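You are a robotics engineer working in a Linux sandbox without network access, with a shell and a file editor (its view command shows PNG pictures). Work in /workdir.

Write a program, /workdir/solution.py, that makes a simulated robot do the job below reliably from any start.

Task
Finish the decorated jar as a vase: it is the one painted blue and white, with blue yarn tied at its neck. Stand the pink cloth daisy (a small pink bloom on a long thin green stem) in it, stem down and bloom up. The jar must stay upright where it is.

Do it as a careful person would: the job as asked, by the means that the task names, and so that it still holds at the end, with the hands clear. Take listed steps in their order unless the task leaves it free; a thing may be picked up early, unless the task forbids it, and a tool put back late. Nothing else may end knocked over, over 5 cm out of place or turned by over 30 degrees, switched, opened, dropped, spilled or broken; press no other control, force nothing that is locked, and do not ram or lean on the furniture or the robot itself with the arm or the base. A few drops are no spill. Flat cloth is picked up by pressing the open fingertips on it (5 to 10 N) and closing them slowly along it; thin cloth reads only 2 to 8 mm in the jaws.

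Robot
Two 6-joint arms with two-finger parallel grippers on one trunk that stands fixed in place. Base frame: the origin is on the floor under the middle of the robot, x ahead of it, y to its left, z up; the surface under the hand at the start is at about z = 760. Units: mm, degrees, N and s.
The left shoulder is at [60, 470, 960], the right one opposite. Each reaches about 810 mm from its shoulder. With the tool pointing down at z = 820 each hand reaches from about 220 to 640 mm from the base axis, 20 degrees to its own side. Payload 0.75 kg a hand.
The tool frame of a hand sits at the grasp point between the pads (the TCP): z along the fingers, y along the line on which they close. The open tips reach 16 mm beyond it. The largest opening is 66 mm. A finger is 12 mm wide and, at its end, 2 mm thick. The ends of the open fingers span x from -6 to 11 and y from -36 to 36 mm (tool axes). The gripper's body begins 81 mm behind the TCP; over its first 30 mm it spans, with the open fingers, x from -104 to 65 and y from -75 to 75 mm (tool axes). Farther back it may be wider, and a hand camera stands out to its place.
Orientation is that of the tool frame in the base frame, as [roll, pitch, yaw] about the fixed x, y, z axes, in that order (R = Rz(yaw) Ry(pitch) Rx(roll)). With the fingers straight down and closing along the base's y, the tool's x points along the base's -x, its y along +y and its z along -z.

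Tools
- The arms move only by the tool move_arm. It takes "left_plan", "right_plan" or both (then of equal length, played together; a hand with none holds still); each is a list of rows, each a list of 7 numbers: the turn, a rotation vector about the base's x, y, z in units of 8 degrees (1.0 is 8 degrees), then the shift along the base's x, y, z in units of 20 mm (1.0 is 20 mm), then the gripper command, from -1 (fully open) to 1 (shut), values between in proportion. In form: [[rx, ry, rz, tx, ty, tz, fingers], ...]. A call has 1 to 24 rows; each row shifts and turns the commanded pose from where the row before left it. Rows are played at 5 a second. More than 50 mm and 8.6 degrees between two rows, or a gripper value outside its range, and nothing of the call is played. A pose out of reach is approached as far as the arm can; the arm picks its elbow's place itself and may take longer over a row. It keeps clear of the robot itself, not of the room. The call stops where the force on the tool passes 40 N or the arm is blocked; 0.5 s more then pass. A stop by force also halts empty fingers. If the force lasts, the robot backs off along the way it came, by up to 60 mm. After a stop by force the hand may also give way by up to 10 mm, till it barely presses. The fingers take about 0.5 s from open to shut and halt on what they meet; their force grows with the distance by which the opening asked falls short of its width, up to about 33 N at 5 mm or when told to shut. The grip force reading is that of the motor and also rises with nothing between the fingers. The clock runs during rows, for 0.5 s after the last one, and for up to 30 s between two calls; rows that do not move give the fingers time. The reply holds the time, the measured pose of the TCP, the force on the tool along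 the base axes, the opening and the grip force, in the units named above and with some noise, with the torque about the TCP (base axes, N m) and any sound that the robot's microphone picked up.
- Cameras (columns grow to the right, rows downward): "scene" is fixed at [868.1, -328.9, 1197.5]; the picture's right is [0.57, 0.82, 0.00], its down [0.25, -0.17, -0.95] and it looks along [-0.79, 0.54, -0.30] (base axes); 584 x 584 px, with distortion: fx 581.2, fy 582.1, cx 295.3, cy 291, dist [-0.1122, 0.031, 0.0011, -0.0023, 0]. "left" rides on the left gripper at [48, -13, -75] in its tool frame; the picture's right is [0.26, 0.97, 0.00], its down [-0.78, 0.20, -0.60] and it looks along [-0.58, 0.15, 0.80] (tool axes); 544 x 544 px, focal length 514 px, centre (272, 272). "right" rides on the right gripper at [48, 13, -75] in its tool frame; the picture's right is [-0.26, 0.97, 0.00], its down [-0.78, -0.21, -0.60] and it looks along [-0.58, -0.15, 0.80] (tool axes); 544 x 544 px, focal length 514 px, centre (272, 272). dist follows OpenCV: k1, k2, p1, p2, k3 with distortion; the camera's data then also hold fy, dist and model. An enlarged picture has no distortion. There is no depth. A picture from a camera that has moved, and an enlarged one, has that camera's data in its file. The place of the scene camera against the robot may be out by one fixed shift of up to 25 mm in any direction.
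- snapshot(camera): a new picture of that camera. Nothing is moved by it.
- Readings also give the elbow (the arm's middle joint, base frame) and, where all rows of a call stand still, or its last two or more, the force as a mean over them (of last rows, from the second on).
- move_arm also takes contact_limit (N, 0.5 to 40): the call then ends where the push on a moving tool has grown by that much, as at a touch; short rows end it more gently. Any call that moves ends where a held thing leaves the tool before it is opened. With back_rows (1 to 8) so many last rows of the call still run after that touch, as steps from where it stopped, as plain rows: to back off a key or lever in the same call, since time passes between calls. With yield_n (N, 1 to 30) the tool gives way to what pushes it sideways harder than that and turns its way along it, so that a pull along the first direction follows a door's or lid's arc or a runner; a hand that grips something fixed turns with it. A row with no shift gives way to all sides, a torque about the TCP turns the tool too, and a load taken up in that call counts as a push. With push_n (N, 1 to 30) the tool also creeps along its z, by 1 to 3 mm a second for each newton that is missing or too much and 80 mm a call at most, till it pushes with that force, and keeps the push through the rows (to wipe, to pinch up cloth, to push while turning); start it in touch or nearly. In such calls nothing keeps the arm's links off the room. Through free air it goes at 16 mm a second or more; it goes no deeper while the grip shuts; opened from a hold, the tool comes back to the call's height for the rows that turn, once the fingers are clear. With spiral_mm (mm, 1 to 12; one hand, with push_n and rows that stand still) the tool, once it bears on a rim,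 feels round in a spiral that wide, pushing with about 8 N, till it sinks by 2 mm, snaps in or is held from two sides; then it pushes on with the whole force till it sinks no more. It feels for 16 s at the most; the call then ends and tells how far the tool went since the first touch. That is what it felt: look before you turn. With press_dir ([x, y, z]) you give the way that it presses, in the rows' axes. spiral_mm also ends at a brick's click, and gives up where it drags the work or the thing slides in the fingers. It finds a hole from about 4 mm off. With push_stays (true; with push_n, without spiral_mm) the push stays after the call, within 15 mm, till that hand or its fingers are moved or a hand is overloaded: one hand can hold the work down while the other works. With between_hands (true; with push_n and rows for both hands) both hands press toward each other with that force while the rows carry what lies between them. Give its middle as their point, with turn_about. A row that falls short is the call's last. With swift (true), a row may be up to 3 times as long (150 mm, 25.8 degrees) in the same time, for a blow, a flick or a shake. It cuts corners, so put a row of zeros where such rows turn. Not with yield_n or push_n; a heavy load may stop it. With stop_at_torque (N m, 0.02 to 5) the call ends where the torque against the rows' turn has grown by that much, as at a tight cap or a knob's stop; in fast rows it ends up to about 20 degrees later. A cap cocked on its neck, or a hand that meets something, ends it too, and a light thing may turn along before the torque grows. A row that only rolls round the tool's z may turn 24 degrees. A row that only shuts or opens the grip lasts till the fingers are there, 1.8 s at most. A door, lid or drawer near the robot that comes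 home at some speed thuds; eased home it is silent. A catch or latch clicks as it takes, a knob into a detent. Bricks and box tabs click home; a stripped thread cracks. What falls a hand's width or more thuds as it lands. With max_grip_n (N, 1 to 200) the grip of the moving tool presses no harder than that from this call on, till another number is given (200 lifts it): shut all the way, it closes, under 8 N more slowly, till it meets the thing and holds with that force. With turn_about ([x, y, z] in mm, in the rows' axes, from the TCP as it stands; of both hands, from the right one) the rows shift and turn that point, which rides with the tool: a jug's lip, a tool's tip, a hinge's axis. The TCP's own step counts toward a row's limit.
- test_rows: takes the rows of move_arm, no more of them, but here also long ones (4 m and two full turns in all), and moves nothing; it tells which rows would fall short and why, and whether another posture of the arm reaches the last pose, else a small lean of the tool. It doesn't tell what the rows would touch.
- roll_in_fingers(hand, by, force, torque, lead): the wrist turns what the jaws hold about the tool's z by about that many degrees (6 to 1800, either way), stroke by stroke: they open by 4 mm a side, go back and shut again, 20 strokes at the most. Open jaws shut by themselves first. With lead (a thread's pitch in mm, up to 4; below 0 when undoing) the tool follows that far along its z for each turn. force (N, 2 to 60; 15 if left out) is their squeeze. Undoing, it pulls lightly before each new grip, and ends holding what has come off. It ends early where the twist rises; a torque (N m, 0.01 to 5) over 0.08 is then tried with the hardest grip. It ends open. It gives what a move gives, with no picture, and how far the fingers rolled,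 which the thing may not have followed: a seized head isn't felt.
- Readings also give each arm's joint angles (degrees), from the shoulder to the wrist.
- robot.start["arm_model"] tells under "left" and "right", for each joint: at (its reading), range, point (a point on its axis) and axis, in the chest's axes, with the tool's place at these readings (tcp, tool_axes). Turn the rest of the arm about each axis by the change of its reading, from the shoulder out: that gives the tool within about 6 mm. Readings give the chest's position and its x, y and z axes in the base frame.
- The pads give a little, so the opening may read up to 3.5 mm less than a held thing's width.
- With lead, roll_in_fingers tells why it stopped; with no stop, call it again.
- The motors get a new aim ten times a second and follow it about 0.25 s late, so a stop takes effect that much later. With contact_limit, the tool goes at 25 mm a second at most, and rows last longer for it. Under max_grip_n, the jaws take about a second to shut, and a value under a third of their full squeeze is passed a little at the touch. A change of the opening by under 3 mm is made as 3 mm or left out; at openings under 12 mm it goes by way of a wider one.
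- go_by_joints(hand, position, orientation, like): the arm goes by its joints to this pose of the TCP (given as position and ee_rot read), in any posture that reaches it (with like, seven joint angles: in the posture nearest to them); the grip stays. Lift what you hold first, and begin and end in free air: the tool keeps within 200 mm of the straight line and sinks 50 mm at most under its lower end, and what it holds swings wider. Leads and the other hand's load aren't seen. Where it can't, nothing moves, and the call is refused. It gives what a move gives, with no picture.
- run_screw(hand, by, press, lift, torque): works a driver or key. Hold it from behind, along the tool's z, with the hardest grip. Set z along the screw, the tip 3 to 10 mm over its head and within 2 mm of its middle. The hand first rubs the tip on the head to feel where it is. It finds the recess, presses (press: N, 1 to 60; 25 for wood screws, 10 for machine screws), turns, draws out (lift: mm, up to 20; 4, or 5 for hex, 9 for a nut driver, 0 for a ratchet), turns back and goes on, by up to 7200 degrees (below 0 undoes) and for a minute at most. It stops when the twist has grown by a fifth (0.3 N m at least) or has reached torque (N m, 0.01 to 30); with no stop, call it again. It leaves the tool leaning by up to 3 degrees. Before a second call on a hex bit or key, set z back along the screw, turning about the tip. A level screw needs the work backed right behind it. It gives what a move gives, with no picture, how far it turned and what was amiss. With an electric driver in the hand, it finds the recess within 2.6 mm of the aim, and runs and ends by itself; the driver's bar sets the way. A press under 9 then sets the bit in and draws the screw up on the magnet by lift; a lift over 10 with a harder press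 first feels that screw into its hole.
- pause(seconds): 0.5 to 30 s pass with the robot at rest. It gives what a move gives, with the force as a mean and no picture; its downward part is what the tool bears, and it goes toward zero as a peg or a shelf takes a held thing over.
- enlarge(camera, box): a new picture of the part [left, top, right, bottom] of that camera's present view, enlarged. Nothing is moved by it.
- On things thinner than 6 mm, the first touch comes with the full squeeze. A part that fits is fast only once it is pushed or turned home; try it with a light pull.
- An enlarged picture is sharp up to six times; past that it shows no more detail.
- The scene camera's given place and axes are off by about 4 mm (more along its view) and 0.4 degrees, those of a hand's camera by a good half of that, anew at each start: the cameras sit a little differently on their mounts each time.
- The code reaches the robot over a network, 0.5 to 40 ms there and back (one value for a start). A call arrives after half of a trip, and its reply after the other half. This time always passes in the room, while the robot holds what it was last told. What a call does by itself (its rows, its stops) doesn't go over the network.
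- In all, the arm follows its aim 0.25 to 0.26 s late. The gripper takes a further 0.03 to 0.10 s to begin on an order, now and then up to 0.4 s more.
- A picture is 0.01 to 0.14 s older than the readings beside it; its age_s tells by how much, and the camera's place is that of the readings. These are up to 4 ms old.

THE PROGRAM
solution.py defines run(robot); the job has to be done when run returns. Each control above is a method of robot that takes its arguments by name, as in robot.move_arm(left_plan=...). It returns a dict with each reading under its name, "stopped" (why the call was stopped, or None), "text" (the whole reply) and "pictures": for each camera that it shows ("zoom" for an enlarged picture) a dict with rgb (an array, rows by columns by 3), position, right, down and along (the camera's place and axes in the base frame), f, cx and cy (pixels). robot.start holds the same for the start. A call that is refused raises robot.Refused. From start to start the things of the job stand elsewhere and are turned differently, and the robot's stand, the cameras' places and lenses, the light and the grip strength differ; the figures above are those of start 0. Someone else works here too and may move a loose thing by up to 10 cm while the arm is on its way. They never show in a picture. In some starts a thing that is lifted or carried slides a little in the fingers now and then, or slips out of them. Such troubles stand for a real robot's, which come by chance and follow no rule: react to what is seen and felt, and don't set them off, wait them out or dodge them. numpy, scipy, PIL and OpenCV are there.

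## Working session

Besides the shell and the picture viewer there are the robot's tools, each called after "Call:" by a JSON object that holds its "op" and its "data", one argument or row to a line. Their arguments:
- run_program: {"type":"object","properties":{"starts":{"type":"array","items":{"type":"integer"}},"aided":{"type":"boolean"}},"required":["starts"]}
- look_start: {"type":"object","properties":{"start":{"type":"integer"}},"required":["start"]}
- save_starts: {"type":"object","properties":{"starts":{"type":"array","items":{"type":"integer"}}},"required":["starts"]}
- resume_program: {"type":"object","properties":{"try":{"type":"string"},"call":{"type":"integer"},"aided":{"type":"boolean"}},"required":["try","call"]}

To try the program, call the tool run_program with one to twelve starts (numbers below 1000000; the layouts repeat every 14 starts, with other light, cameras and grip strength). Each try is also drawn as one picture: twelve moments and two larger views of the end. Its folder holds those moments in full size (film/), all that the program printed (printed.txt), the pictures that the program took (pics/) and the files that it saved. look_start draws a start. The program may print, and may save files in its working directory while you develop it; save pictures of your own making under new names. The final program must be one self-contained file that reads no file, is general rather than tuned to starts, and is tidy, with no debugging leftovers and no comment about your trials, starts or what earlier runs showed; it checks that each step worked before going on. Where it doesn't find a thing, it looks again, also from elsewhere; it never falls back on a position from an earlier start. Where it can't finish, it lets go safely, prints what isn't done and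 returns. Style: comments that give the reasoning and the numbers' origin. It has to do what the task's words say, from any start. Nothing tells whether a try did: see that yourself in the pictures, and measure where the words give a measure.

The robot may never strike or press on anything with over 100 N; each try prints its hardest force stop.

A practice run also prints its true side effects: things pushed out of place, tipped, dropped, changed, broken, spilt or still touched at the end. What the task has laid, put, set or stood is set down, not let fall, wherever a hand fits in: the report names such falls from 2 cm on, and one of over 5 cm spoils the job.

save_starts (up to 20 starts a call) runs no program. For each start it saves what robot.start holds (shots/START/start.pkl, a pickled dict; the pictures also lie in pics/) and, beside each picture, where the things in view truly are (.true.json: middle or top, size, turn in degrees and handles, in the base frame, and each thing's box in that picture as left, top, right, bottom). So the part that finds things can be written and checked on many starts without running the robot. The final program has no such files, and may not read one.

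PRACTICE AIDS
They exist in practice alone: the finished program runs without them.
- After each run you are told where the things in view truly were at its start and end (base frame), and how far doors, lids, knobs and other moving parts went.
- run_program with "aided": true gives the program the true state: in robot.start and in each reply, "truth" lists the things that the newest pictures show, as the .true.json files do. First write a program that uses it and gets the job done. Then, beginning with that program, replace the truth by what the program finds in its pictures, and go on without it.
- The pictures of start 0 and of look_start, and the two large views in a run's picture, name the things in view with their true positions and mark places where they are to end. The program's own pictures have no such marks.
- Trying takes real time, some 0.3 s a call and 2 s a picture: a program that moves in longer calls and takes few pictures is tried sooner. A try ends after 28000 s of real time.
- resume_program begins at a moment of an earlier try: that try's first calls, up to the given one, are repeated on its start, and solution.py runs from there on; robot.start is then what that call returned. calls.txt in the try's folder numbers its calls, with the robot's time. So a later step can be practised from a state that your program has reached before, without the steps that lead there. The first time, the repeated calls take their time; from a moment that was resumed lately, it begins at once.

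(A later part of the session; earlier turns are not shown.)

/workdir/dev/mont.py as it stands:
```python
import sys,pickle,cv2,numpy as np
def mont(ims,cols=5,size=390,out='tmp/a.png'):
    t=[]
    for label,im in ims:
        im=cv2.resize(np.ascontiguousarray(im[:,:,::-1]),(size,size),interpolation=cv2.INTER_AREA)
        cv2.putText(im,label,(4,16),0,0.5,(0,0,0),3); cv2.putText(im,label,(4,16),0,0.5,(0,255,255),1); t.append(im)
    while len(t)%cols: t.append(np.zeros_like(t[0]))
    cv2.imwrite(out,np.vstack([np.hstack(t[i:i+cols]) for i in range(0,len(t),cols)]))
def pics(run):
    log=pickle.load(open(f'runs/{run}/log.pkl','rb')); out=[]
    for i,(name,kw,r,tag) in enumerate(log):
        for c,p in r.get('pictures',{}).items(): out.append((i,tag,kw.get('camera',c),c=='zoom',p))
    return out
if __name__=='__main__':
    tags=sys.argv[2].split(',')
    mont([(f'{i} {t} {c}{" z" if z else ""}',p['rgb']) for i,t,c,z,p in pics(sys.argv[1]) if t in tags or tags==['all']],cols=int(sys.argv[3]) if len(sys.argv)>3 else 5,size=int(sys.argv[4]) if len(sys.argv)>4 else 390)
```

View /workdir/runs/028_start506/film.png

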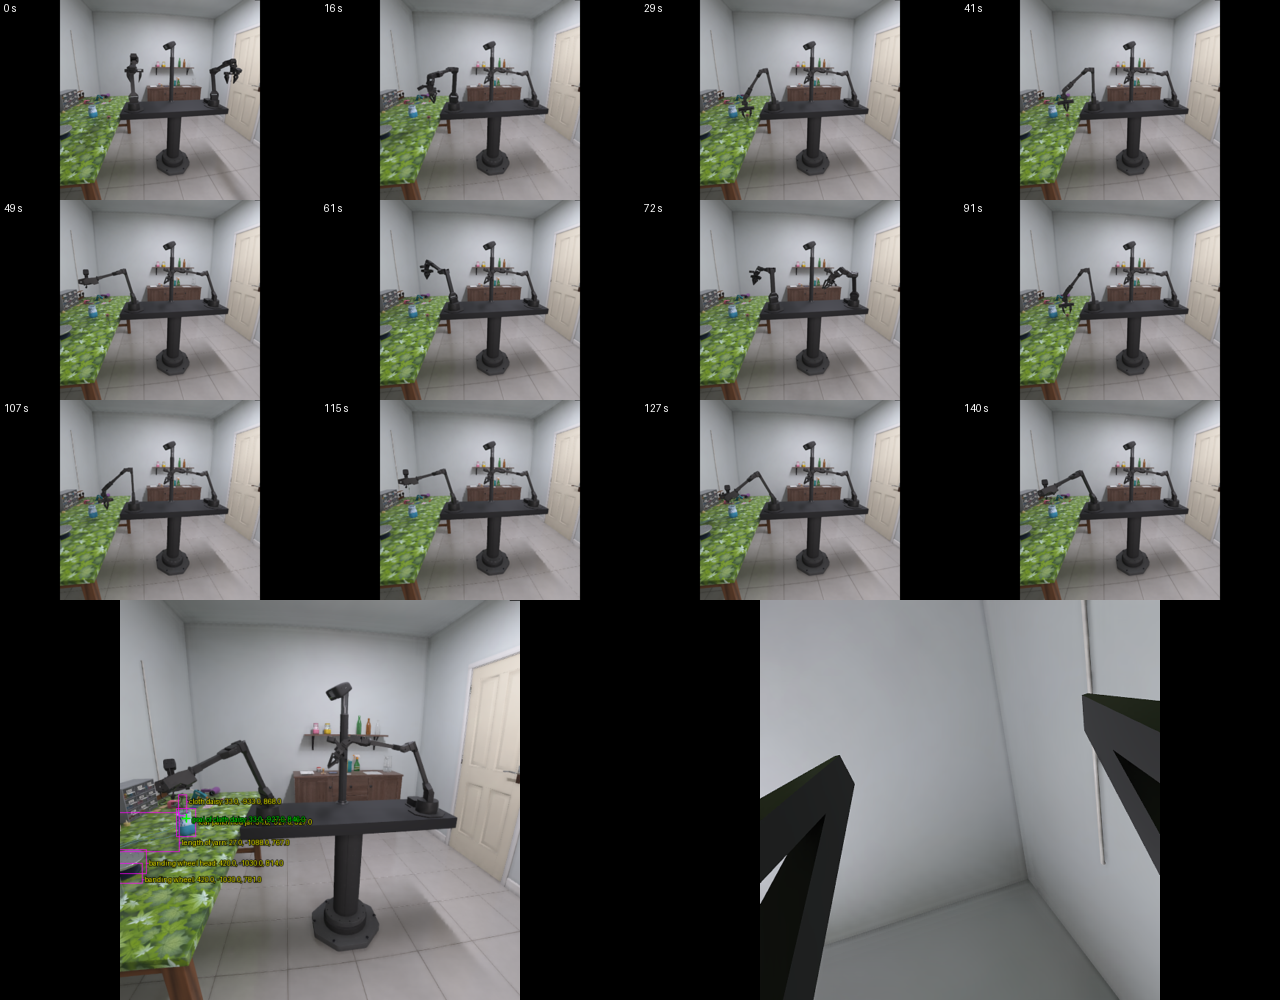

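View /workdir/runs/028_start510/film.png

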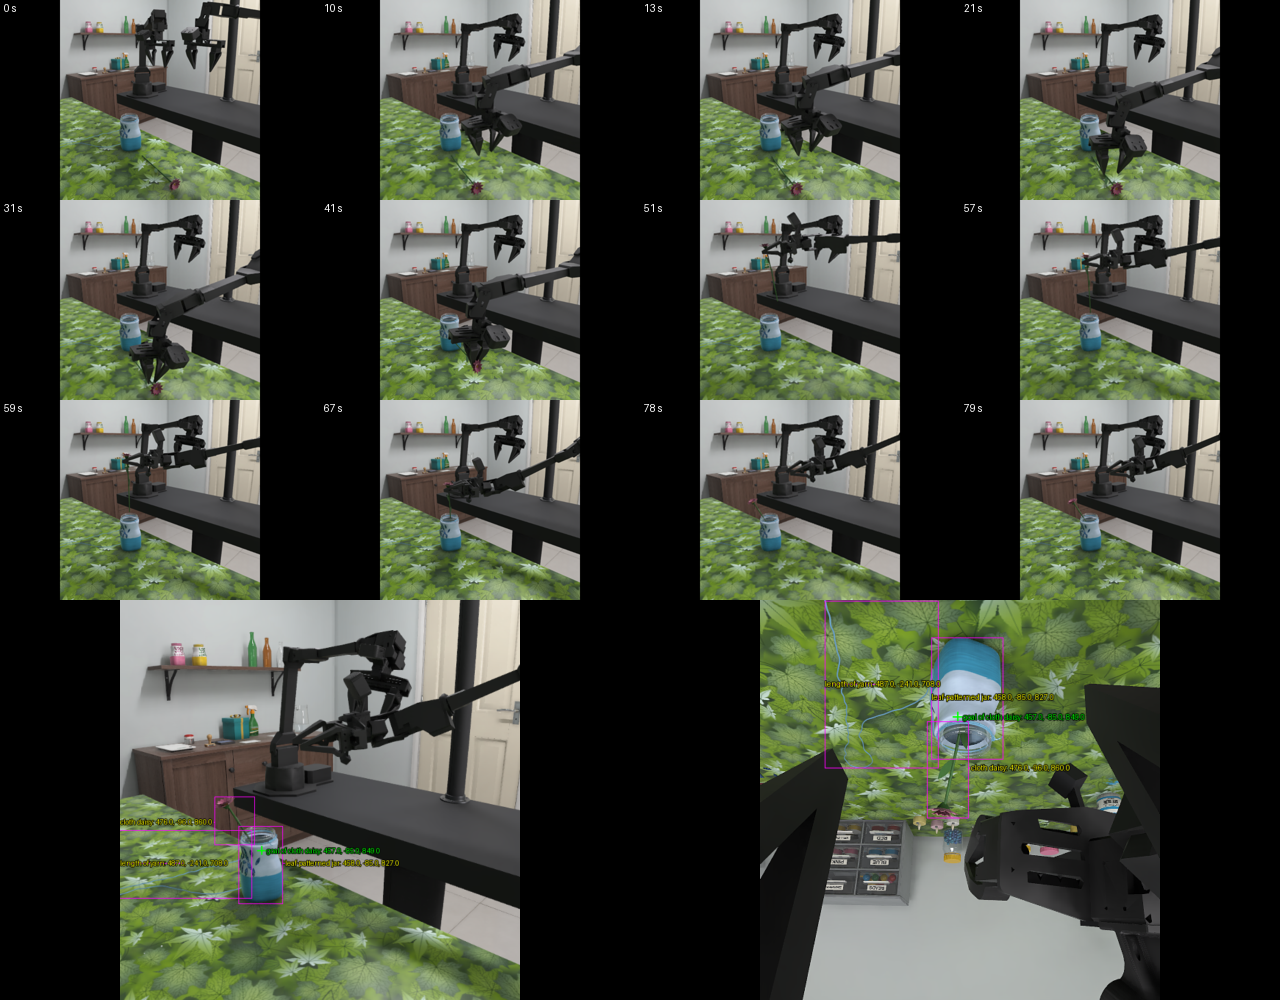

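```bash
cd /workdir && sed -n 900,1451p solution.py
```

```text
    options = []
    for heading, joints in insertions(arm, hold, jar):
        cost = 3 * max(22 - arm.margin(joints), 0) + 2 * max(50 - joints[:, 2].min(), 0)
        cost += max(15 - sight(eye, over_mouth(jar), arm.balls(joints[0], hold)[:, :-8]), 0)
        cost += sum(3 * max(40 - angle_between(level(heading), level(h)), 0) for h in avoid)
        options.append((cost + 0.1 * np.abs(joints[0] - start).max(), heading, joints))
    for cost, heading, joints in sorted(options, key=lambda o: o[0])[:5]:
        path = route(arm, start, joints[0], jar, hold=hold)
        if path is not None:
            return Carry(cost, heading, joints, path)
    return None


def reaches_jar(arm, jar):
    """Whether the arm can stand a daisy that it holds in the plainest way in the jar."""
    daisy = Rod.resting(LYING_Z * UP, 0.0)
    return any(insertions(arm, daisy.held_by(*grasp_pose(daisy, GRASPS[0])), jar))


Pick = namedtuple("Pick", "cost arm grasp hover carry")


def plan_pick(arms, daisy, jar, eye, failed=()):
    """The best Pick, or None. Its carry is None if the daisy has to be laid down and taken again.

    After two failed Picks with one arm and side, another comes out ahead.
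    """
    options = []
    for arm, grasp in itertools.product(arms, GRASPS):
        position, rotation = grasp_pose(daisy, grasp)
        poses = approach(position, rotation, HOVER), (position, rotation), (position + HOVER * UP, rotation)
        joints = arm.solve_all(poses)
        gap = -1 if joints is None else room(arm.balls(joints)[:, :12 + len(HAND_BALLS)], jar).min()
        if gap > 4:
            # Best is a hand nearly upright, with its camera on the stem, room beside the jar and joints to spare.
            cost = grasp.from_top / 2 + 40 * (grasp.side > 0) + abs(grasp.tilt - 5) + 2 * abs(grasp.roll)
            cost += 4 * max(22 - gap, 0) + 2 * max(15 - arm.margin(joints), 0) + max(50 - joints[:, 2].min(), 0)
            cost += 25 * sum(pick.arm is arm and pick.grasp.side == grasp.side for pick in failed)
            options.append((cost, arm, grasp, joints, daisy.held_by(position, rotation)))
    best, able = None, [arm for arm in arms if reaches_jar(arm, jar)]
    for cost, arm, grasp, (hover, _, lifted), hold in sorted(options, key=lambda o: o[0]):
        if best and cost >= best.cost:
            break
        carry = plan_carry(arm, lifted, hold, jar, eye) if arm in able and rim_gap(hold, jar) > 10 else None
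        cost += carry.cost if carry else 300
        if not best or cost < best.cost:
            best = Pick(cost, arm, grasp, hover, carry)
    return best


def viewpoints(arm, target, slope):
    """Yields (cost, eye, joint angles) for places all round the shoulder, with the hand's camera on the target.

    Best is to look down by this slope from 400 mm; nearer, the picture would not hold the whole of a daisy. The hand
    keeps to the space over the robot and the front of the table: half a metre out, and not behind the stand.
    """
    for offset, height in itertools.product(square_grid(np.arange(-500, 501, 100.0)), (300, 380, 460, 540)):
        eye = np.r_[(arm.shoulder + offset)[:2], TABLE_Z + height]
        far, along = distance(eye, target), unit(target - eye)
        if far > 400 and np.linalg.norm(offset) < 510 and eye[0] > PLANK[0, 0]:
            right = unit(np.cross(UP, along) + 1e-9)
            rotation = np.column_stack([right, np.cross(along, right), along]) @ arm.mount[1].T
            joints = arm.solve(eye - rotation @ arm.mount[0], rotation)
            if joints is not None:
                cost = far / 10 + abs(angle_between(along, UP) - 90 - slope) + 0.05 * np.abs(joints - arm.joints).max()
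                yield cost, eye, joints


def ways_to_lay(arm, hold, choices, jar):
    """Yields (resting Rod, tool pose, joint angles over it) for each of the choices that the arm can lay down."""
    for daisy in choices:
        if distance(daisy.at(np.linspace(0, DAISY_LENGTH, 8)), jar).min() < 110:  # Leaves a hand's room by the jar.
            continue
        rotation = align(hold.axis, daisy.axis)
        rotation = turn(daisy.axis, angle_about(daisy.axis, rotation[:, 2], -UP)) @ rotation
        position = daisy.tip + 3 * UP - rotation @ hold.tip
        joints = arm.solve_all([(position + HOVER * UP, rotation), (position, rotation)])
        if joints is not None and room(arm.balls(joints, hold)[:, :-8], jar).min() > 8:
            if route(arm, arm.joints, joints[0], jar) is not None:
                yield daisy, (position, rotation), joints[0]


# ---------------------------------------------------------------- the job

class Job:
    """The steps of the job, and what is known of the room."""

    def __init__(self, robot):
        self.robot = robot
        self.arms = [Arm(robot, name) for name in ("left", "right")]
        self.hand = self.arms[0]  # The arm that handles the daisy; the free one only looks.
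        picture = robot.start["pictures"]["scene"]
        self.scene = View(picture, Station("scene", picture["position"]))
        self.survey = Survey()
        self.survey.add(self.scene)
        self.cloth = Cloth()
        self.jar, self.jar_seen = None, False  # Where it was seen last, and whether that was in the newest look.
        self.daisy = self.last_place = None  # The resting daisy, and where to begin a search for it.
        self.grasp = self.pinched = None  # The newest Grasp, and the daisy in the tool's true axes as it was taken.
        self.picks, self.pinches = [], []  # Each Pick begun, with its daisy's top, and where the fingers have closed.
        self.headings = []  # Those on which the present hold has been brought over the jar.
        self.maybe_in_jar = False  # The daisy has been carried there and not been laid down since.
        self.way_out = []  # Tool poses that lead from where the hand is into free air.

    def other(self, arm):
        return self.arms[arm is self.arms[0]]

    @property
    def free(self):
        return self.other(self.hand)

    def in_reach(self, places):
        """Within an arm's 810 mm, give or take the error of a first look."""
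        return np.min([distance(places[..., :2], arm.shoulder[:2]) for arm in self.arms], 0) < 830

    # ------------------------------------------------------------ moving

    def go(self, arm, joints):
        """Swings an arm to these joint angles; the other one makes way if it has to."""
        other = self.other(arm)
        for _ in range(2):
            path = route(arm, arm.joints, joints, self.jar, other.balls())
            if path is not None and room(arm.balls(joints), None, other.balls()).min() > 10:
                return arm.follow(path)
            self.park(other)
        raise Trouble(f"there is no clear way for the {arm.name} arm")

    def park(self, arm):
        """Takes a hand out of the way: fingers down, high up, ahead of its own shoulder."""
        joints = arm.solve(arm.shoulder + [300, 0, 140], turn(level(90), 180))
        path = route(arm, arm.joints, joints, self.jar, self.other(arm).balls())
        if path is not None:
            arm.follow(path)

    def back_out(self):
        while self.way_out:
            self.hand.straight(*self.way_out.pop(0), step=12)

    def aim(self, arm, target, slope, points=None, eyes=(), busy=None):
        """Points a hand's camera at the target. False if it cannot be done.

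        It should see the points past the other arm, from another side than the eyes do, and it has to stay clear
        of the joint angles that the other arm will be busy in.
        """
        other = self.other(arm)
        points = target if points is None else points
        busy = other.balls(busy)
        obstacles = other.balls()[0]
        if self.jar is not None:  # The daisy may be standing in it.
            obstacles = np.r_[obstacles, bloom_zone(self.jar)]
        keep_out = np.r_[obstacles, busy.reshape(-1, 4)]
        options = []
        for cost, eye, joints in viewpoints(arm, target, slope):
            balls = arm.balls(joints)
            # The hand keeps higher than anything that stands on a craft table.
            if room(balls, self.jar, keep_out).min() > 40 and balls[0, 12:, 2].min() > TABLE_Z + 230:
                cost += 3 * max(15 - sight(eye, points, busy[0]), 0)
                cost += 2 * max(15 - sight(self.scene.eye, points, balls), 0)
                cost += sum(max(75 - acute(flat(e - target), flat(eye - target)), 0) ** 2 / 40 for e in eyes)
                options.append((cost, joints))
        for _, joints in sorted(options, key=lambda o: o[0])[:8]:
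            path = route(arm, arm.joints, joints, self.jar, obstacles)
            if path is not None:
                arm.follow(path)
                return True
        return False

    def watch_jar(self, busy, eyes):
        """Points the free hand's camera at the air over the jar, so flatly that it sees a hanging stem's length."""
        return self.aim(self.free, np.r_[self.jar[:2], STANDING_Z], 28, over_mouth(self.jar), eyes, busy)

    # ------------------------------------------------------------ looking

    def take(self, name, box=None):
        """A new View of a camera's picture, or of a part of it."""
        arm = next((a for a in self.arms if a.name == name), None)
        if arm and arm.moved:  # Till the cloth tells better, the hand's error is taken to be as before.
            arm.station, arm.moved = Station(name, arm.position, arm.station.error), False
        station = arm.station if arm else self.scene.station
        if box is None:
            view = View(self.robot.snapshot(camera=name)["pictures"][name], station)
        else:
            view = View(self.robot.enlarge(camera=name, box=box)["pictures"]["zoom"], station)
        # All else hangs on the scene camera, so it gets more ties than a hand.
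        if station.matches < (60 if arm else 250):
            self.survey.add(view)
        return view

    def enlarge(self, view, points, margin=45):
        """A sharper View round the points, or the same one if that would gain nothing."""
        pixels = view.project(points)
        if not view.inside(np.r_[pixels, [pixels.mean(0)]]).any():
            return view
        pad = margin * view.scale(points.mean(0))
        low, high = np.maximum(pixels.min(0) - pad, 0), np.minimum(pixels.max(0) + pad, view.size)
        half = max((high - low).max(), view.size[0] / 6) / 2  # Past six times there is no more detail.
        if half > 0.4 * view.size[0]:
            return view
        middle = np.clip((low + high) / 2, half, view.size - half)
        return self.take(view.station.name, [int(v) for v in np.r_[middle - half, middle + half]])

    def look(self, arms, points=None):
        """New Views of the scene camera and of these hands, enlarged round the points.

        The jar is found anew each time, since someone may move it.
        """
        reply = self.robot.pause(seconds=0.5)  # Pictures are older than their readings; at rest that does no harm.
        for arm in self.arms:
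            arm.read(reply)
        wide = [self.take(name) for name in ["scene"] + [arm.name for arm in arms]]
        close = wide if points is None else [self.enlarge(view, points) for view in wide]
        views = tied(list(dict.fromkeys(wide + close)))
        for view in views:
            self.cloth.add(view)
        jar = find_jar(views, self.in_reach)
        self.jar_seen = jar is not None
        if self.jar_seen:
            self.jar = jar
        return close

    def spot_daisy(self, views):
        """The resting daisy, or None if no view shows 40 mm of its stem, which is more than the print can feign."""
        def examine(view, bloom):
            close = self.enlarge(view, bloom + DAISY_LENGTH * level(np.arange(0, 360, 30)), 10)
            bloom = min(blooms_at(close, bloom[2]), key=lambda b: distance(b, bloom), default=bloom)
            return resting_daisy(close, bloom)

        # A bloom may hang over the table's edge or be propped up. Two cameras have to agree on that, stem and all.
        for bloom in filter(self.in_reach, blooms_in_space(tied(views))):
            if abs(bloom[2] - LYING_Z) > 10 and TABLE_Z - 20 < bloom[2] < STANDING_Z - 30:
                best, second = sorted((examine(view, bloom) for view in tied(views)), key=lambda f: -f.seen)[:2]
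                if best.seen > 40 and second.seen > 20 and angle_between(best.rod.axis, second.rod.axis) < 20:
                    return best.rod
        # To a single camera, a daisy in the jar looks like one that lies behind it.
        found = [examine(view, bloom) for view in views for bloom in filter(self.in_reach, blooms_at(view, LYING_Z))
                 if not self.maybe_in_jar or sight(view.eye, bloom, bloom_zone(self.jar)) > 0]
        best = max(found, key=lambda f: f.seen, default=None)
        return best.rod if best and best.seen > 40 else None

    def stands(self):
        """Whether the daisy is seen standing in the jar. An arm may hide it, so the hands try other sides in turn."""
        middle = np.r_[self.jar[:2], STANDING_Z]
        points = np.r_[middle + 70 * level(np.arange(0, 360, 90)), [self.jar + 90 * UP]]
        views = []
        for arm in (self.free, self.hand, self.free, self.hand):
            if views and not self.aim(arm, middle, 30, points, [view.eye for view in views]):
                continue
            views = [v for v in views if v.station.name != "scene"] + tied(self.look([arm], points))
            if any(stands_in(self.jar, bloom, views) for bloom in blooms_in_space(views)):
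                return True
        return False

    def search(self):
        """Yields at once, and then each time that a hand's camera has been pointed at another place.

        The places last known come first, then the rest of the cloth within reach, nearest first.
        """
        yield
        known = [p for p in (self.last_place, self.jar) if p is not None]
        first = (known + [self.hand.position])[0]
        rest = sorted(filter(self.in_reach, self.cloth.places()), key=lambda p: distance(p, first))
        seen = []
        for place in known + rest:
            # From 420 mm a hand's camera takes in 220 mm to each side.
            if len(seen) < 12 and all(distance(place, p) > 170 for p in seen):
                seen.append(place)
                # Shut fingers hide the middle of the picture, so an open hand is preferred.
                arms = sorted(self.arms, key=lambda a: distance(a.shoulder, place) + 400 * (a.grip == SHUT))
                if any(self.aim(arm, place, 60) for arm in arms):
                    yield

    def locate(self):
        """Finds the jar and the resting daisy."""
        daisy = None
        for moves, _ in enumerate(self.search()):
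            daisy = self.spot_daisy(self.look(self.arms)) or daisy
            if daisy and self.jar is not None:
                self.daisy, self.last_place = daisy, daisy.at(60)
< truncated lines 279-280 >
...# beside the jar. Till the cloth has tied it to a hand, up to three more looks are worth their time.
                if self.scene.station.matches or moves > 2:
                    return
        raise Trouble("the jar was not found" if self.jar is None else "the daisy was not found")

    # ------------------------------------------------------------ picking up and laying down

    def follow_daisy(self, first):
        """Finds the resting daisy again from close by. Returns the hand's own View.

        That one has to show the stem: what error is left in its pose is the fingers' too, and cancels. The first
        look allows for the error of a far view and needs the bloom as well; later the hand may hide that.
        """
        views = self.look(self.arms if first else [self.hand], self.daisy.ends())
        own = next(v for v in views if v.station is self.hand.station)
        pivot, slide, span = self.grasp.from_top, 35 if first else 15, (18, DAISY_LENGTH - 8)
        slack = np.array([25, 25, 3, 25, 25, 0.7])  # The tip is on the table, and the bloom nearly as high as thought.
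        traces = traces_near([own], self.daisy, pivot, 20, slide, span)
        if traces:
            others = [v for v in tied(views) if v is not own]
            traces += traces_near(others, fuse(self.daisy, traces, slack), pivot, 8, 12, span)[:1]
            rod = fuse(self.daisy, traces, slack)
            fit, slid = slide_to_bloom([own] + others, rod, 2 * slide)
            if fit > 0.2 or not first:
                self.daisy = slid if fit > 0.2 else rod
                return own
        raise Trouble("the daisy is no longer where it was seen")

    def pick_up(self):
        """Takes the daisy by its stem and lifts it."""
        if not any(reaches_jar(arm, self.jar) for arm in self.arms):
            raise Trouble("the jar is out of reach")
        failed = [pick for pick, top in self.picks if distance(top, self.daisy.top) < 20]
        plan = plan_pick(self.arms, self.daisy, self.jar, self.scene.eye, failed)
        if plan is None:
            raise Trouble("no hand can take the daisy where it lies")
        self.picks.append((plan, self.daisy.top))
        self.hand, self.grasp, self.headings = plan.arm, plan.grasp, []
        hand, self.free.grip = self.hand, OPEN
        # The free hand takes its post first, so that the daisy spends no more time in the air than it must.
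        if not (plan.carry and self.watch_jar(plan.carry.postures(), [self.scene.eye])):
            self.park(self.free)
        hand.grip = AJAR
        self.go(hand, plan.hover)
        # Down in stages, each corrected by a look, till a look from the lowest one moves the grasp by less than the
        # narrowed fingers allow. At 16 mm the fingertips are still above the stem.
        for stage, height in enumerate((40, 16, 16, 16, 16)):
            before = self.daisy.at(self.grasp.from_top)
            view = self.follow_daisy(first=stage == 0)
            pose = grasp_pose(self.daisy, self.grasp, yarn_under(view, self.daisy, self.grasp))
            joints = hand.solve(*pose)
            if joints is not None and jar_gap(hand.balls(joints), self.jar).min() < 0:
                raise Trouble("the jar is in the hand's way")
            position, rotation = hand.station.reading_for(*pose)
            self.way_out = [(position + (HOVER + 15) * UP, rotation)]
            hand.settle(*approach(position, rotation, height))
            if stage > 1 and distance(before, self.daisy.at(self.grasp.from_top)) < 8:
                break
        hand.fingers(NARROW)
        # The hand's height is known to about 3 mm. That is too little for a stem that lies flat, or that has been
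        # missed here before, so then the fingertips feel for the table.
        lies_flat = self.daisy.at(self.grasp.from_top)[2] < TABLE_Z + 7
        missed = any(distance(p, pose[0]) < 15 for p in self.pinches)
        for lower in (0, 2, 4, 6, 8) if lies_flat or missed else (0,):
            hand.settle(position - lower * UP, rotation, within=1.5)
            if hand.touches():
                break
        self.pinches.append(pose[0])
        hand.hold = self.pinched = self.daisy.held_by(*pose)
        hand.fingers(SHUT, max_grip_n=SQUEEZE)
        self.back_out()
        # A camera on the bloom's side sees the lifted bloom in line with where it lay, and is not asked.
        views = self.look([hand if self.grasp.side < 0 else self.free], self.daisy.ends())
        if slide_to_bloom(views, self.daisy, 10)[0] > 0.15 or not self.holds():
            # The fingers may have caught something else, so they open only when they are down again.
            self.put_down(position + 8 * UP, rotation)
            raise Trouble("the daisy did not come up with the fingers")

    def put_down(self, position, rotation):
        """Lowers the hand to this pose over the table, opens it and lifts it away."""
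        hand = self.hand
        self.way_out = [(position + (HOVER + 15) * UP, rotation)]
        # The last piece is not corrected, which could press on the table.
        hand.settle(position + 12 * UP, rotation, within=3)
        hand.straight(position, rotation, step=5)
        hand.hold, self.maybe_in_jar = None, False
        hand.fingers(AJAR)
        self.back_out()

    def true_hold(self):
        """The daisy in the tool's true axes: it can swing about the pinch, but the pinch stays between the pads."""
        return self.pinched.turned(self.grasp.from_top, self.hand.hold.axis)

    def lay_down(self, to_take_again):
        """Lays the daisy on bare cloth near by; if asked, so that a hand can take it from there to the jar."""
        hand = self.hand
        held = hand.hold.placed(hand.position, hand.rotation)
        choices = [Rod.resting(np.r_[place[:2], LYING_Z], heading)
                   for place in filter(self.in_reach, self.cloth.places()) for heading in range(0, 360, 30)]
        choices.sort(key=lambda c: distance(c.top, [self.jar, held.top]).sum() + angle_between(c.axis, held.axis))
        ways = ways_to_lay(hand, self.true_hold(), filter(self.cloth.is_bare_round, choices), self.jar)
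        for laid, pose, hover in itertools.islice(ways, 60):
            plan = plan_pick(self.arms, laid, self.jar, self.scene.eye) if to_take_again else None
            if not to_take_again or (plan and plan.carry):
                self.go(hand, hover)
                self.look([hand])  # Tells the hand's error in this posture.
                self.check_hold()
                self.last_place = laid.at(60)
                return self.put_down(*hand.station.reading_for(*pose))
        raise Trouble("there is no place to lay the daisy down")

    def holds(self):
        """Whether the daisy is in the fingers.

        Fingers that squeeze and yet stay apart have it. But the pads give by as much as the stem is thick, so they
        may also read as if empty. Unless the robot has felt a slip, the hand's own camera is then asked for the piece
        that sticks out on its side, be it stem or bloom, and last the other cameras.
        """
        hand, pivot = self.hand, self.grasp.from_top
        if hand.gap > STEM_RADIUS / 2 and hand.squeeze > SQUEEZE / 3:
            return True
        if hand.slipped:
            return False
        view = View(self.robot.snapshot(camera=hand.name)["pictures"][hand.name], Station(hand.name, hand.position))
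        rod = self.pinched.placed(hand.position, hand.rotation)
        span = pivot - self.grasp.side * np.array([12, 36])
        # A quarter of that piece is more than chance gives; a held bloom fills 3 % of the picture.
        if trace(view, rod, pivot, unit(rod.at(pivot) - view.eye), 25, 6, span).seen > 6:
            return True
        if self.grasp.side > 0 and view.pink.mean() > 0.015:
            return True
        rod = hand.hold.placed(hand.position, hand.rotation)
        traces = traces_near(tied(self.look([self.free], rod.ends())), rod, pivot, 60, 32, (20, DAISY_LENGTH - 8))
        # The fingers may hide the bloom; then it takes more stem than would stick out of the jar.
        return any(t.seen > 100 or slide_to_bloom([t.view], t.rod, 40)[0] > 0.2 for t in traces)

    def check_hold(self):
        if not self.holds():
            self.hand.hold, self.last_place = None, np.r_[self.hand.position[:2], TABLE_Z]
            raise Trouble("the daisy has left the fingers")

    # ------------------------------------------------------------ standing it in the jar

    def measure(self, thorough):
        """Finds the held daisy with the cameras that stand by, and brings the hand's hold up to date.

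        A thorough look allows for the hand's whole error and for a swing in the fingers, and needs the stem from
        two sides and the jar as well. The others only follow the part that is still above the rim. Returns the Rod.
        """
        self.check_hold()
        hand, pivot = self.hand, self.grasp.from_top
        guess = hand.hold.placed(hand.position, hand.rotation)
        span = pivot + 15, np.clip(guess.top[2] - TABLE_Z - JAR_HEIGHT, pivot + 45, DAISY_LENGTH - 8)
        swing, slide = (60, 32) if thorough else (15, 9)
        views, traces, tried = [], [], []
        for last in (False, False, True):
            from_scene, from_hand = self.look([self.free], np.r_[guess.ends(), [self.jar + 90 * UP]])
            new = [v for v in tied([from_scene, from_hand]) if all(distance(v.eye, old.eye) > 20 for old in views)]
            views += new
            tried.append(from_hand.eye)
            traces += traces_near(new, guess, pivot, swing, slide, span)
            # At 18 degrees between two views, half a millimetre in each makes 2 mm in depth.
            if not thorough or (spread_of(traces) > 18 and self.jar_seen):
                break
            if last or not self.watch_jar(None, [t.view.eye for t in traces] + tried):
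                raise Trouble("the held stem and the jar were not seen from two sides")
        rod = fuse(guess, traces)
        fit, slid = slide_to_bloom(views, rod, 40 if thorough else 20)
        rod = slid if fit > 0.15 else rod
        hand.hold = rod.held_by(hand.position, hand.rotation)
        return rod

    def bring_over_jar(self):
        """Carries the daisy till its stem hangs plumb, 25 mm over the mouth. Returns the fingers' heading.

        Returns None if this hold will not do: it is out of reach, too low for the rim, or has failed three times.
        """
        hand, heading, failed = self.hand, None, list(self.headings)
        self.look([self.free])
        for _ in range(8):
            if len(failed) > 2 or rim_gap(self.true_hold(), self.jar) < 0:
                return None
            usable = heading in dict(insertions(hand, hand.hold, self.jar))
            pose = upright_pose(hand.hold, heading, self.jar, JAR_HEIGHT + 25) if usable else None
            if pose and distance(pose[0], hand.position) < 70:
                hand.settle(*pose, step=12)
            else:
                carry = plan_carry(hand, hand.joints, hand.hold, self.jar, self.scene.eye, failed)
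                if carry is None:
                    return None
                heading, self.maybe_in_jar = carry.heading, True
                self.headings = failed + [heading]
                in_the_way = room(self.free.balls(), None, hand.balls(carry.postures())).min() < 20
                if in_the_way or not self.free.faces(np.r_[self.jar[:2], STANDING_Z]):
                    self.watch_jar(carry.postures(), [self.scene.eye])
                self.go(hand, carry.joints[0])
            rod = self.measure(thorough=True)
            # That leaves the stem some 20 mm of the mouth to each side.
            if distance(rod.tip, self.jar + (JAR_HEIGHT + 25) * UP) < 6 and angle_between(rod.axis, UP) < 4:
                return heading
        raise Trouble("the stem does not come to rest over the mouth")

    def stand_in_jar(self, heading):
        """Lowers the stem to the jar's floor, lets go and draws the hand back."""
        hand, jar = self.hand, self.jar
        self.way_out = [upright_pose(hand.hold, heading, jar, JAR_HEIGHT + 40)]
        try:
            # Looks when the tip is through the neck, and before the leaves get there.
            for height in (JAR_HEIGHT - 25, 55):
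                hand.settle(*upright_pose(hand.hold, heading, jar, height), within=3)
                in_mouth = self.measure(thorough=False).at_height(TABLE_Z + JAR_HEIGHT)
                # The hand now hides part of the jar, so only a plain shift of it is believed.
                if distance(self.jar, jar) > 20 or distance(in_mouth[:2], jar[:2]) > MOUTH_RADIUS - 10:
                    raise Trouble("the stem is not in the middle of the mouth")
            # The joints' friction is already taken up on this way down, and a correction could push the jar.
            for height, step in ((JAR_FLOOR + 14, 8), (JAR_FLOOR + 1, 4)):
                hand.straight(*upright_pose(hand.hold, heading, jar, height, LEAN), step)
        except Trouble:
            # A daisy that leaves the fingers here is in the jar, and lifting the hand could pull it out.
            if hand.hold and self.holds():
                raise
        hand.hold, self.last_place = None, self.jar
        back = hand.position - RETREAT * level(heading)
        self.way_out = [(back, hand.rotation), (back + RETREAT * UP, hand.rotation)]
        hand.fingers(OPEN)
        self.back_out()

    # ------------------------------------------------------------ the whole

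    def work(self):
        """One go at whatever is left of the job. True when the daisy is seen standing in the jar."""
        self.back_out()
        for arm in self.arms:
            arm.unjam()
        if self.hand.hold:
            self.check_hold()
        elif self.maybe_in_jar and self.stands():
            return True
        else:
            self.locate()
            self.pick_up()
        heading = self.bring_over_jar()
        if heading is None:
            self.lay_down(to_take_again=True)
            return False
        self.stand_in_jar(heading)
        return self.stands()

    def give_up(self):
        self.back_out()
        if self.hand.hold:
            self.lay_down(to_take_again=False)


def run(robot):
    failures = (Trouble, robot.Refused, np.linalg.LinAlgError, cv2.error)
    job, troubles = Job(robot), Counter()
    # Most troubles pass with another go; one that comes a fifth time will not.
    for _ in range(15):
        try:
            if job.work():
                print("The daisy stands in the jar.")
                return
        except failures as trouble:
            print("Trouble:", trouble)
            troubles[str(trouble)] += 1
            if troubles[str(trouble)] == 5:
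                break
    try:
        job.give_up()
    except failures as trouble:
        print("Trouble:", trouble)
    print("Not done: the daisy was not seen standing in the jar.")
```

```bash
cd /workdir && ls runs/028_start506 runs/028_start506/pics | head -120; cut -c1-170 runs/028_start506/calls.txt | sed -n 1,100p
```

```text
runs/028_start506:
calls.txt
film
film.png
pics
printed.txt
solution.py

runs/028_start506/pics:
000_left.json
000_left.png
000_right.json
000_right.png
000_scene.json
000_scene.png
002_scene.json
002_scene.png
003_left.json
003_left.png
004_right.json
004_right.png
005_zoom.json
005_zoom.png
014_scene.json
014_scene.png
015_left.json
015_left.png
016_right.json
016_right.png
017_zoom.json
017_zoom.png
018_zoom.json
018_zoom.png
021_scene.json
021_scene.png
022_right.json
022_right.png
023_zoom.json
023_zoom.png
027_scene.json
027_scene.png
028_right.json
028_right.png
029_zoom.json
029_zoom.png
037_scene.json
037_scene.png
038_right.json
038_right.png
039_zoom.json
039_zoom.png
040_right.json
040_right.png
042_scene.json
042_scene.png
043_left.json
043_left.png
046_right.json
046_right.png
048_scene.json
048_scene.png
049_left.json
049_left.png
050_zoom.json
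050_zoom.png
051_zoom.json
051_zoom.png
053_scene.json
053_scene.png
054_left.json
054_left.png
055_zoom.json
055_zoom.png
056_zoom.json
056_zoom.png
062_scene.json
062_scene.png
063_right.json
063_right.png
064_zoom.json
064_zoom.png
065_zoom.json
065_zoom.png
069_scene.json
069_scene.png
070_left.json
070_left.png
071_zoom.json
071_zoom.png
072_zoom.json
072_zoom.png
075_scene.json
075_scene.png
076_right.json
076_right.png
077_zoom.json
077_zoom.png
078_zoom.json
078_zoom.png
080_scene.json
080_scene.png
081_left.json
081_left.png
082_right.json
082_right.png
083_zoom.json
083_zoom.png
084_zoom.json
084_zoom.png
085_zoom.json
085_zoom.png
086_zoom.json
086_zoom.png
092_scene.json
092_scene.png
093_left.json
093_left.png
094_right.json
094_right.png
095_zoom.json
1 1.4 s pause
2 1.4 s snapshot
3 1.7 s snapshot
4 1.9 s snapshot
5 2.3 s enlarge
6 7.1 s move_arm
7 11.3 s move_arm
8 15.8 s move_arm
9 20.1 s move_arm
10 21.2 s pause
11 21.2 s snapshot
12 21.5 s snapshot
13 21.9 s snapshot
14 22.1 s enlarge
15 22.5 s enlarge
16 24.5 s move_arm
17 25.6 s pause
18 25.6 s snapshot
19 25.6 s snapshot
20 25.8 s enlarge
21 27.2 s move_arm
22 28.2 s move_arm
23 29.2 s pause
24 29.2 s snapshot
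25 29.3 s snapshot
26 29.4 s enlarge
27 30.5 s move_arm
28 32.4 s move_arm
29 33.5 s move_arm
30 36.1 s move_arm
31 38.4 s move_arm
32 39.5 s pause
33 39.5 s snapshot
34 39.5 s snapshot
35 39.7 s enlarge
36 39.8 s snapshot
37 40.9 s pause
38 40.9 s snapshot
39 41.0 s snapshot
40 46.0 s move_arm
41 46.1 s snapshot
42 47.1 s pause
43 47.1 s snapshot
44 47.2 s snapshot
45 47.2 s enlarge
46 47.3 s enlarge
47 48.7 s pause
48 48.8 s snapshot
49 48.8 s snapshot
50 48.9 s enlarge
51 48.9 s enlarge
52 54.6 s move_arm
53 59.5 s move_arm
54 60.5 s pause
55 60.6 s snapshot
56 60.6 s snapshot
57 61.2 s enlarge
58 61.3 s enlarge
59 65.4 s move_arm
60 66.5 s pause
61 66.5 s snapshot
62 66.5 s snapshot
63 67.1 s enlarge
64 67.2 s enlarge
65 69.3 s move_arm
66 70.3 s pause
67 70.4 s snapshot
68 70.4 s snapshot
69 71.0 s enlarge
70 71.1 s enlarge
71 72.4 s pause
72 72.4 s snapshot
73 72.5 s snapshot
74 72.5 s snapshot
75 72.6 s enlarge
76 72.8 s enlarge
77 72.9 s enlarge
78 73.1 s enlarge
79 77.3 s move_arm
80 81.2 s move_arm
81 85.0 s move_arm
82 86.0 s pause
83 86.0 s snapshot
84 86.1 s snapshot
85 86.6 s snapshot
86 86.9 s enlarge
87 86.9 s enlarge
88 89.0 s move_arm
89 89.9 s move_arm
90 91.0 s pause
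91 91.0 s snapshot
92 91.0 s snapshot
93 91.3 s enlarge
94 92.9 s move_arm
95 93.8 s move_arm
96 94.8 s pause
97 94.8 s snapshot
98 94.9 s snapshot
99 95.1 s enlarge
100 96.3 s move_arm
```

```bash
cd /workdir && python3 dev/m2.py 028_start506 27 86 6 260 2>&1 | tail -3; cat dev/m2.py | head -30
```

```text
    log=pickle.load(open(f'runs/{run}/log.pkl','rb')); out=[]
                    ~~~~^^^^^^^^^^^^^^^^^^^^^^^^^^^^
FileNotFoundError: [Errno 2] No such file or directory: 'runs/028_start506/log.pkl'
import sys; sys.path.insert(0,'/workdir/dev')
from mont import *
a,b=int(sys.argv[2]),int(sys.argv[3])
mont([(f'{i} {t} {c}{" z" if z else ""}',p['rgb']) for i,t,c,z,p in pics(sys.argv[1]) if a<=i<=b],cols=int(sys.argv[4]) if len(sys.argv)>4 else 5,size=int(sys.argv[5]) if len(sys.argv)>5 else 360)
```

```bash
cd /workdir && cat > dev/m3.py <<'E'
import sys, glob, os
import cv2, numpy as np
run,a,b=sys.argv[1],int(sys.argv[2]),int(sys.argv[3])
cols=int(sys.argv[4]) if len(sys.argv)>4 else 5; size=int(sys.argv[5]) if len(sys.argv)>5 else 320
skip=sys.argv[6].split(',') if len(sys.argv)>6 else []
ims=[]
for f in sorted(glob.glob(f'runs/{run}/pics/*.png')):
    n=os.path.basename(f)[:-4]
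    if a<=int(n.split('_')[0])<=b and n.split('_')[1] not in skip:
        im=cv2.resize(cv2.imread(f),(size,size),interpolation=cv2.INTER_AREA)
        cv2.putText(im,n,(4,16),0,0.55,(0,255,255),2); ims.append(im)
while len(ims)%cols: ims.append(np.zeros((size,size,3),np.uint8))
cv2.imwrite('tmp/a.png',np.vstack([np.hstack(ims[i:i+cols]) for i in range(0,len(ims),cols)]))
E
python3 dev/m3.py 028_start506 27 86 6 260 scene; ls runs/028_start506/film
```

```text
00_0s.png
01_16s.png
02_29s.png
03_41s.png
04_49s.png
05_61s.png
06_72s.png
07_91s.png
08_107s.png
09_115s.png
10_127s.png
11_140s.png
```

View /workdir/tmp/a.png

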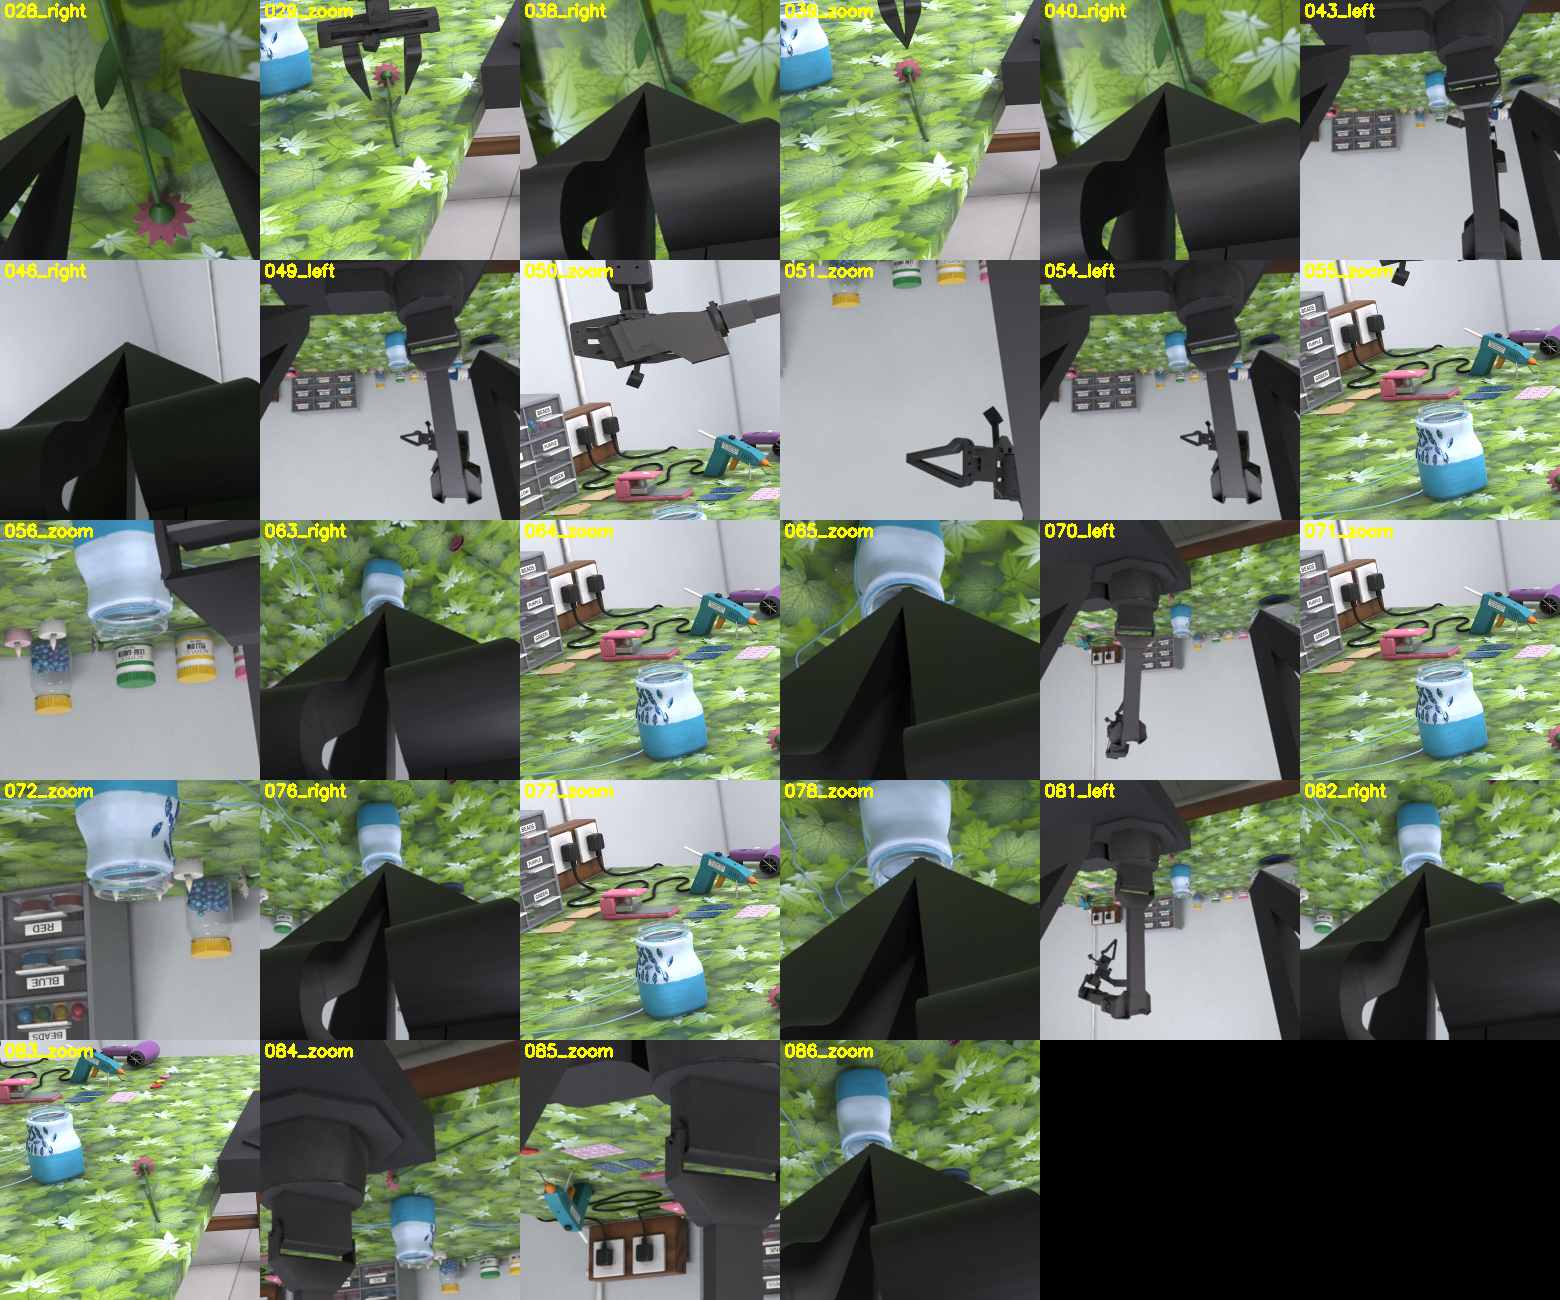

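```bash
cd /workdir && cp solution.py dev/final_028.py && dev/build.sh && cat dev/build.sh && ls dev && diff dev/main.py solution.py | head -150
```

```text
1451 dev/main.py
#!/bin/bash
# build.sh [final|hookfile]
cd /workdir
cat dev/p1.py dev/p2.py dev/p3.py > dev/main.py
if [ "$1" = final ]; then cp dev/main.py solution.py
elif [ -n "$1" ]; then (cat dev/main.py; sed "/^#HOOK/r $1" dev/tail.py) > solution.py
else cat dev/main.py dev/tail.py > solution.py; fi
python -m py_compile solution.py && awk 'length>120{print FILENAME": "FNR": "length}' dev/main.py
python -m pyflakes dev/main.py 2>/dev/null
wc -l dev/main.py
build.sh
collect.py
e_fz.py
e_grip.py
e_jar.py
e_mc.py
e_mc2.py
e_view.py
ev.py
ev2.py
final_028.py
geo.py
h_drop.py
h_grasps.py
h_holds.py
h_jam.py
h_relay.py
h_search.py
h_stands.py
h_unjam.py
holds.py
last_full.py
lib.py
m2.py
m3.py
main.py
main_v1.py
main_v2.py
mont.py
p1.py
p2.py
p3.py
part_arm.py
part_collect.py
part_find.py
part_plan.py
part_view.py
rd.py
replay.py
s.sh
t1.py
t2.py
t3.py
t4.py
t5.py
t6.py
t7.py
t8.py
t9.py
tail.py
v_jar.py
1451a1452,1509
> 
> 
> # ======== dev only ========
> import pickle, io, time, traceback, functools
> np.set_printoptions(precision=1, suppress=True, linewidth=250)
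> _lines = []
> class Log:
>     def __init__(s, robot): s.r=robot; s.start=robot.start; s.Refused=robot.Refused; s.log=[('start',{},robot.start,'start')]; s.tag=''; s.clock=0
>     def __getattr__(s, name):
>         def f(**kw):
>             out=getattr(s.r,name)(**kw)
>             tag=[fr.name for fr in traceback.extract_stack() if fr.name in ('locate','pick_up','bring_over_jar','stand_in_jar','stands','lay_down','holds')]
>             s.log.append((name,kw,out,tag[-1] if tag else '')); s.clock=out.get('clock',s.clock)
>             if out.get('stopped'): say('STOPPED',out['stopped'])
>             if 'sound' in out.get('text',''): say('SOUND',[l for l in out['text'].split('\n') if 'sound' in l])
>             return out
>         return f
> _robot=None
> def say(*words):
>     b=io.StringIO(); print(f'[{len(_robot.log)-1} {_robot.clock:.0f}s]' if _robot else '',*words,file=b); _lines.append(b.getvalue().replace('\n',' ').replace('array','').replace('np.float32','').replace('np.float64',''))
> def _wrap(owner,name,after,before=None):
>     old=owner[name] if isinstance(owner,dict) else getattr(owner,name)
>     @functools.wraps(old)
>     def f(*a,**k):
>         pre=before(*a,**k) if before else None
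>         out=old(*a,**k); after(out,pre,*a,**k); return out
>     if isinstance(owner,dict): owner[name]=f
>     else: setattr(owner,name,f)
> G=globals()
> _wrap(Job,'look',lambda o,p,s,*a,**k: say('look',[(v.station.name[0],v.station.matches,v.station.error) for v in o],'jar',s.jar if s.jar_seen else None))
> _wrap(Job,'aim',lambda o,p,s,arm,*a,**k: say('aim',arm.name,o,arm.joints))
> _wrap(Job,'park',lambda o,p,s,arm: say('park',arm.name))
> _wrap(Job,'spot_daisy',lambda o,p,s,v: say('spot',o and o.ends()))
> _wrap(Job,'stands',lambda o,p,s,*a: say('stands',o))
> _wrap(Job,'holds',lambda o,p,s: say('holds',o,'gap',s.hand.gap,'calls',len(_robot.log)-p),lambda s:len(_robot.log))
> _wrap(Job,'follow_daisy',lambda o,p,s,**k: say('  lying moved',s.daisy.at(s.grasp.from_top)-p.at(s.grasp.from_top),'height',s.daisy.at([s.grasp.from_top,DAISY_LENGTH])[:,2]-TABLE_Z),lambda s,**k:s.daisy)
> _wrap(Job,'measure',lambda o,p,s,thorough: say('  held tip',o.tip-s.jar,'moved',o.ends()-p.ends(),'tilt',round(angle_between(o.axis,UP),1),'swing',round(angle_between(s.hand.hold.axis,s.pinched.axis)),'rimgap',round(rim_gap(s.true_hold(),s.jar))),lambda s,thorough:s.hand.hold.placed(s.hand.position,s.hand.rotation))
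> _wrap(Job,'put_down',lambda o,p,s,*a: say('PUT DOWN'))
> _wrap(Arm,'fingers',lambda o,p,s,g,**k: say('fingers',g,'gap',s.gap,'at',s.position))
> _wrap(Arm,'settle',lambda o,p,s,pos,rot,*a,**k: say('    settle left',pos-s.position,'calls',len(_robot.log)-p),lambda *a,**k:len(_robot.log))
> _wrap(G,'plan_pick',lambda o,p,*a: say('plan',o and (round(o.cost),o.arm.name,tuple(o.grasp),o.carry and o.carry.heading),'cpu',round(time.process_time()-p,1)),lambda *a:time.process_time())
> _wrap(G,'traces_near',lambda o,p,views,*a: say('    traces',[v.station.name[0] for v in views],[(t.view.station.name[0],round(t.seen),round(np.ptp(t.marks))) for t in o],'spread',round(spread_of(o))))
> _wrap(G,'slide_to_bloom',lambda o,p,views,rod,reach: say('    bloom',round(float(o[0]),2),'slid',round((o[1].top-rod.top)@rod.axis,1)))
> _wrap(G,'resting_daisy',lambda o,p,view,bloom: say('   resting',view.station.name,round(o.seen),o.rod.ends()))
> _wrap(G,'yarn_under',lambda o,p,*a: o and say('    yarn under'))
> _wrap(G,'stands_in',lambda o,p,jar,bloom,views: say('    stands_in',o,bloom-jar))
> _print=print
> def print(*a,**k):
>     _print(*a,**k)
>     if 'file' not in k: say('PRINT',*a)
> #HOOK
> _run=run
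> def run(robot):
>     global _robot
>     _robot=Log(robot); t=time.process_time()
>     try: _run(_robot)
>     finally:
>         pickle.dump(_robot.log,open('log.pkl','wb')); open('say.txt','w').write('\n'.join(_lines)+'\n'); _print('cpu',round(time.process_time()-t))
```

Call:
{"op": "run_program", "data": {
  "starts": [506],
  "aided": true
}}

```text
start 506: the program ran to its end; ended at 70 s after 71 calls; force stops 0; side effects: none; picture: runs/029_start506/film.png
truly, at the start (base frame, mm): cloth daisy middle [216.0, -702.0, 781.0], turned -162.0 degrees; leaf-patterned jar middle [34.0, -927.0, 827.0], turned 44.0 degrees
truly, at the end (base frame, mm): cloth daisy middle [31.0, -924.0, 869.0], turned -152.0 degrees; leaf-patterned jar middle [34.0, -927.0, 827.0], turned 44.0 degrees; length of yarn middle [27.0, -1088.0, 767.0]; banding wheel head middle [420.0, -1030.0, 814.0], turned to -0.0 degrees (shut 0.0, open 360.0); banding wheel middle [420.0, -1030.0, 781.0], turned -180.0 degrees; blue paint pot lid middle [345.0, -1205.0, 818.0], turned -170.0 degrees
truly, parts that move: banding wheel head turns from 0 (shut) to 360 (open) degrees: -0 at the start, -0 to -0 on the way, -0 at the end
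The daisy stands in the jar.
cpu 7
```

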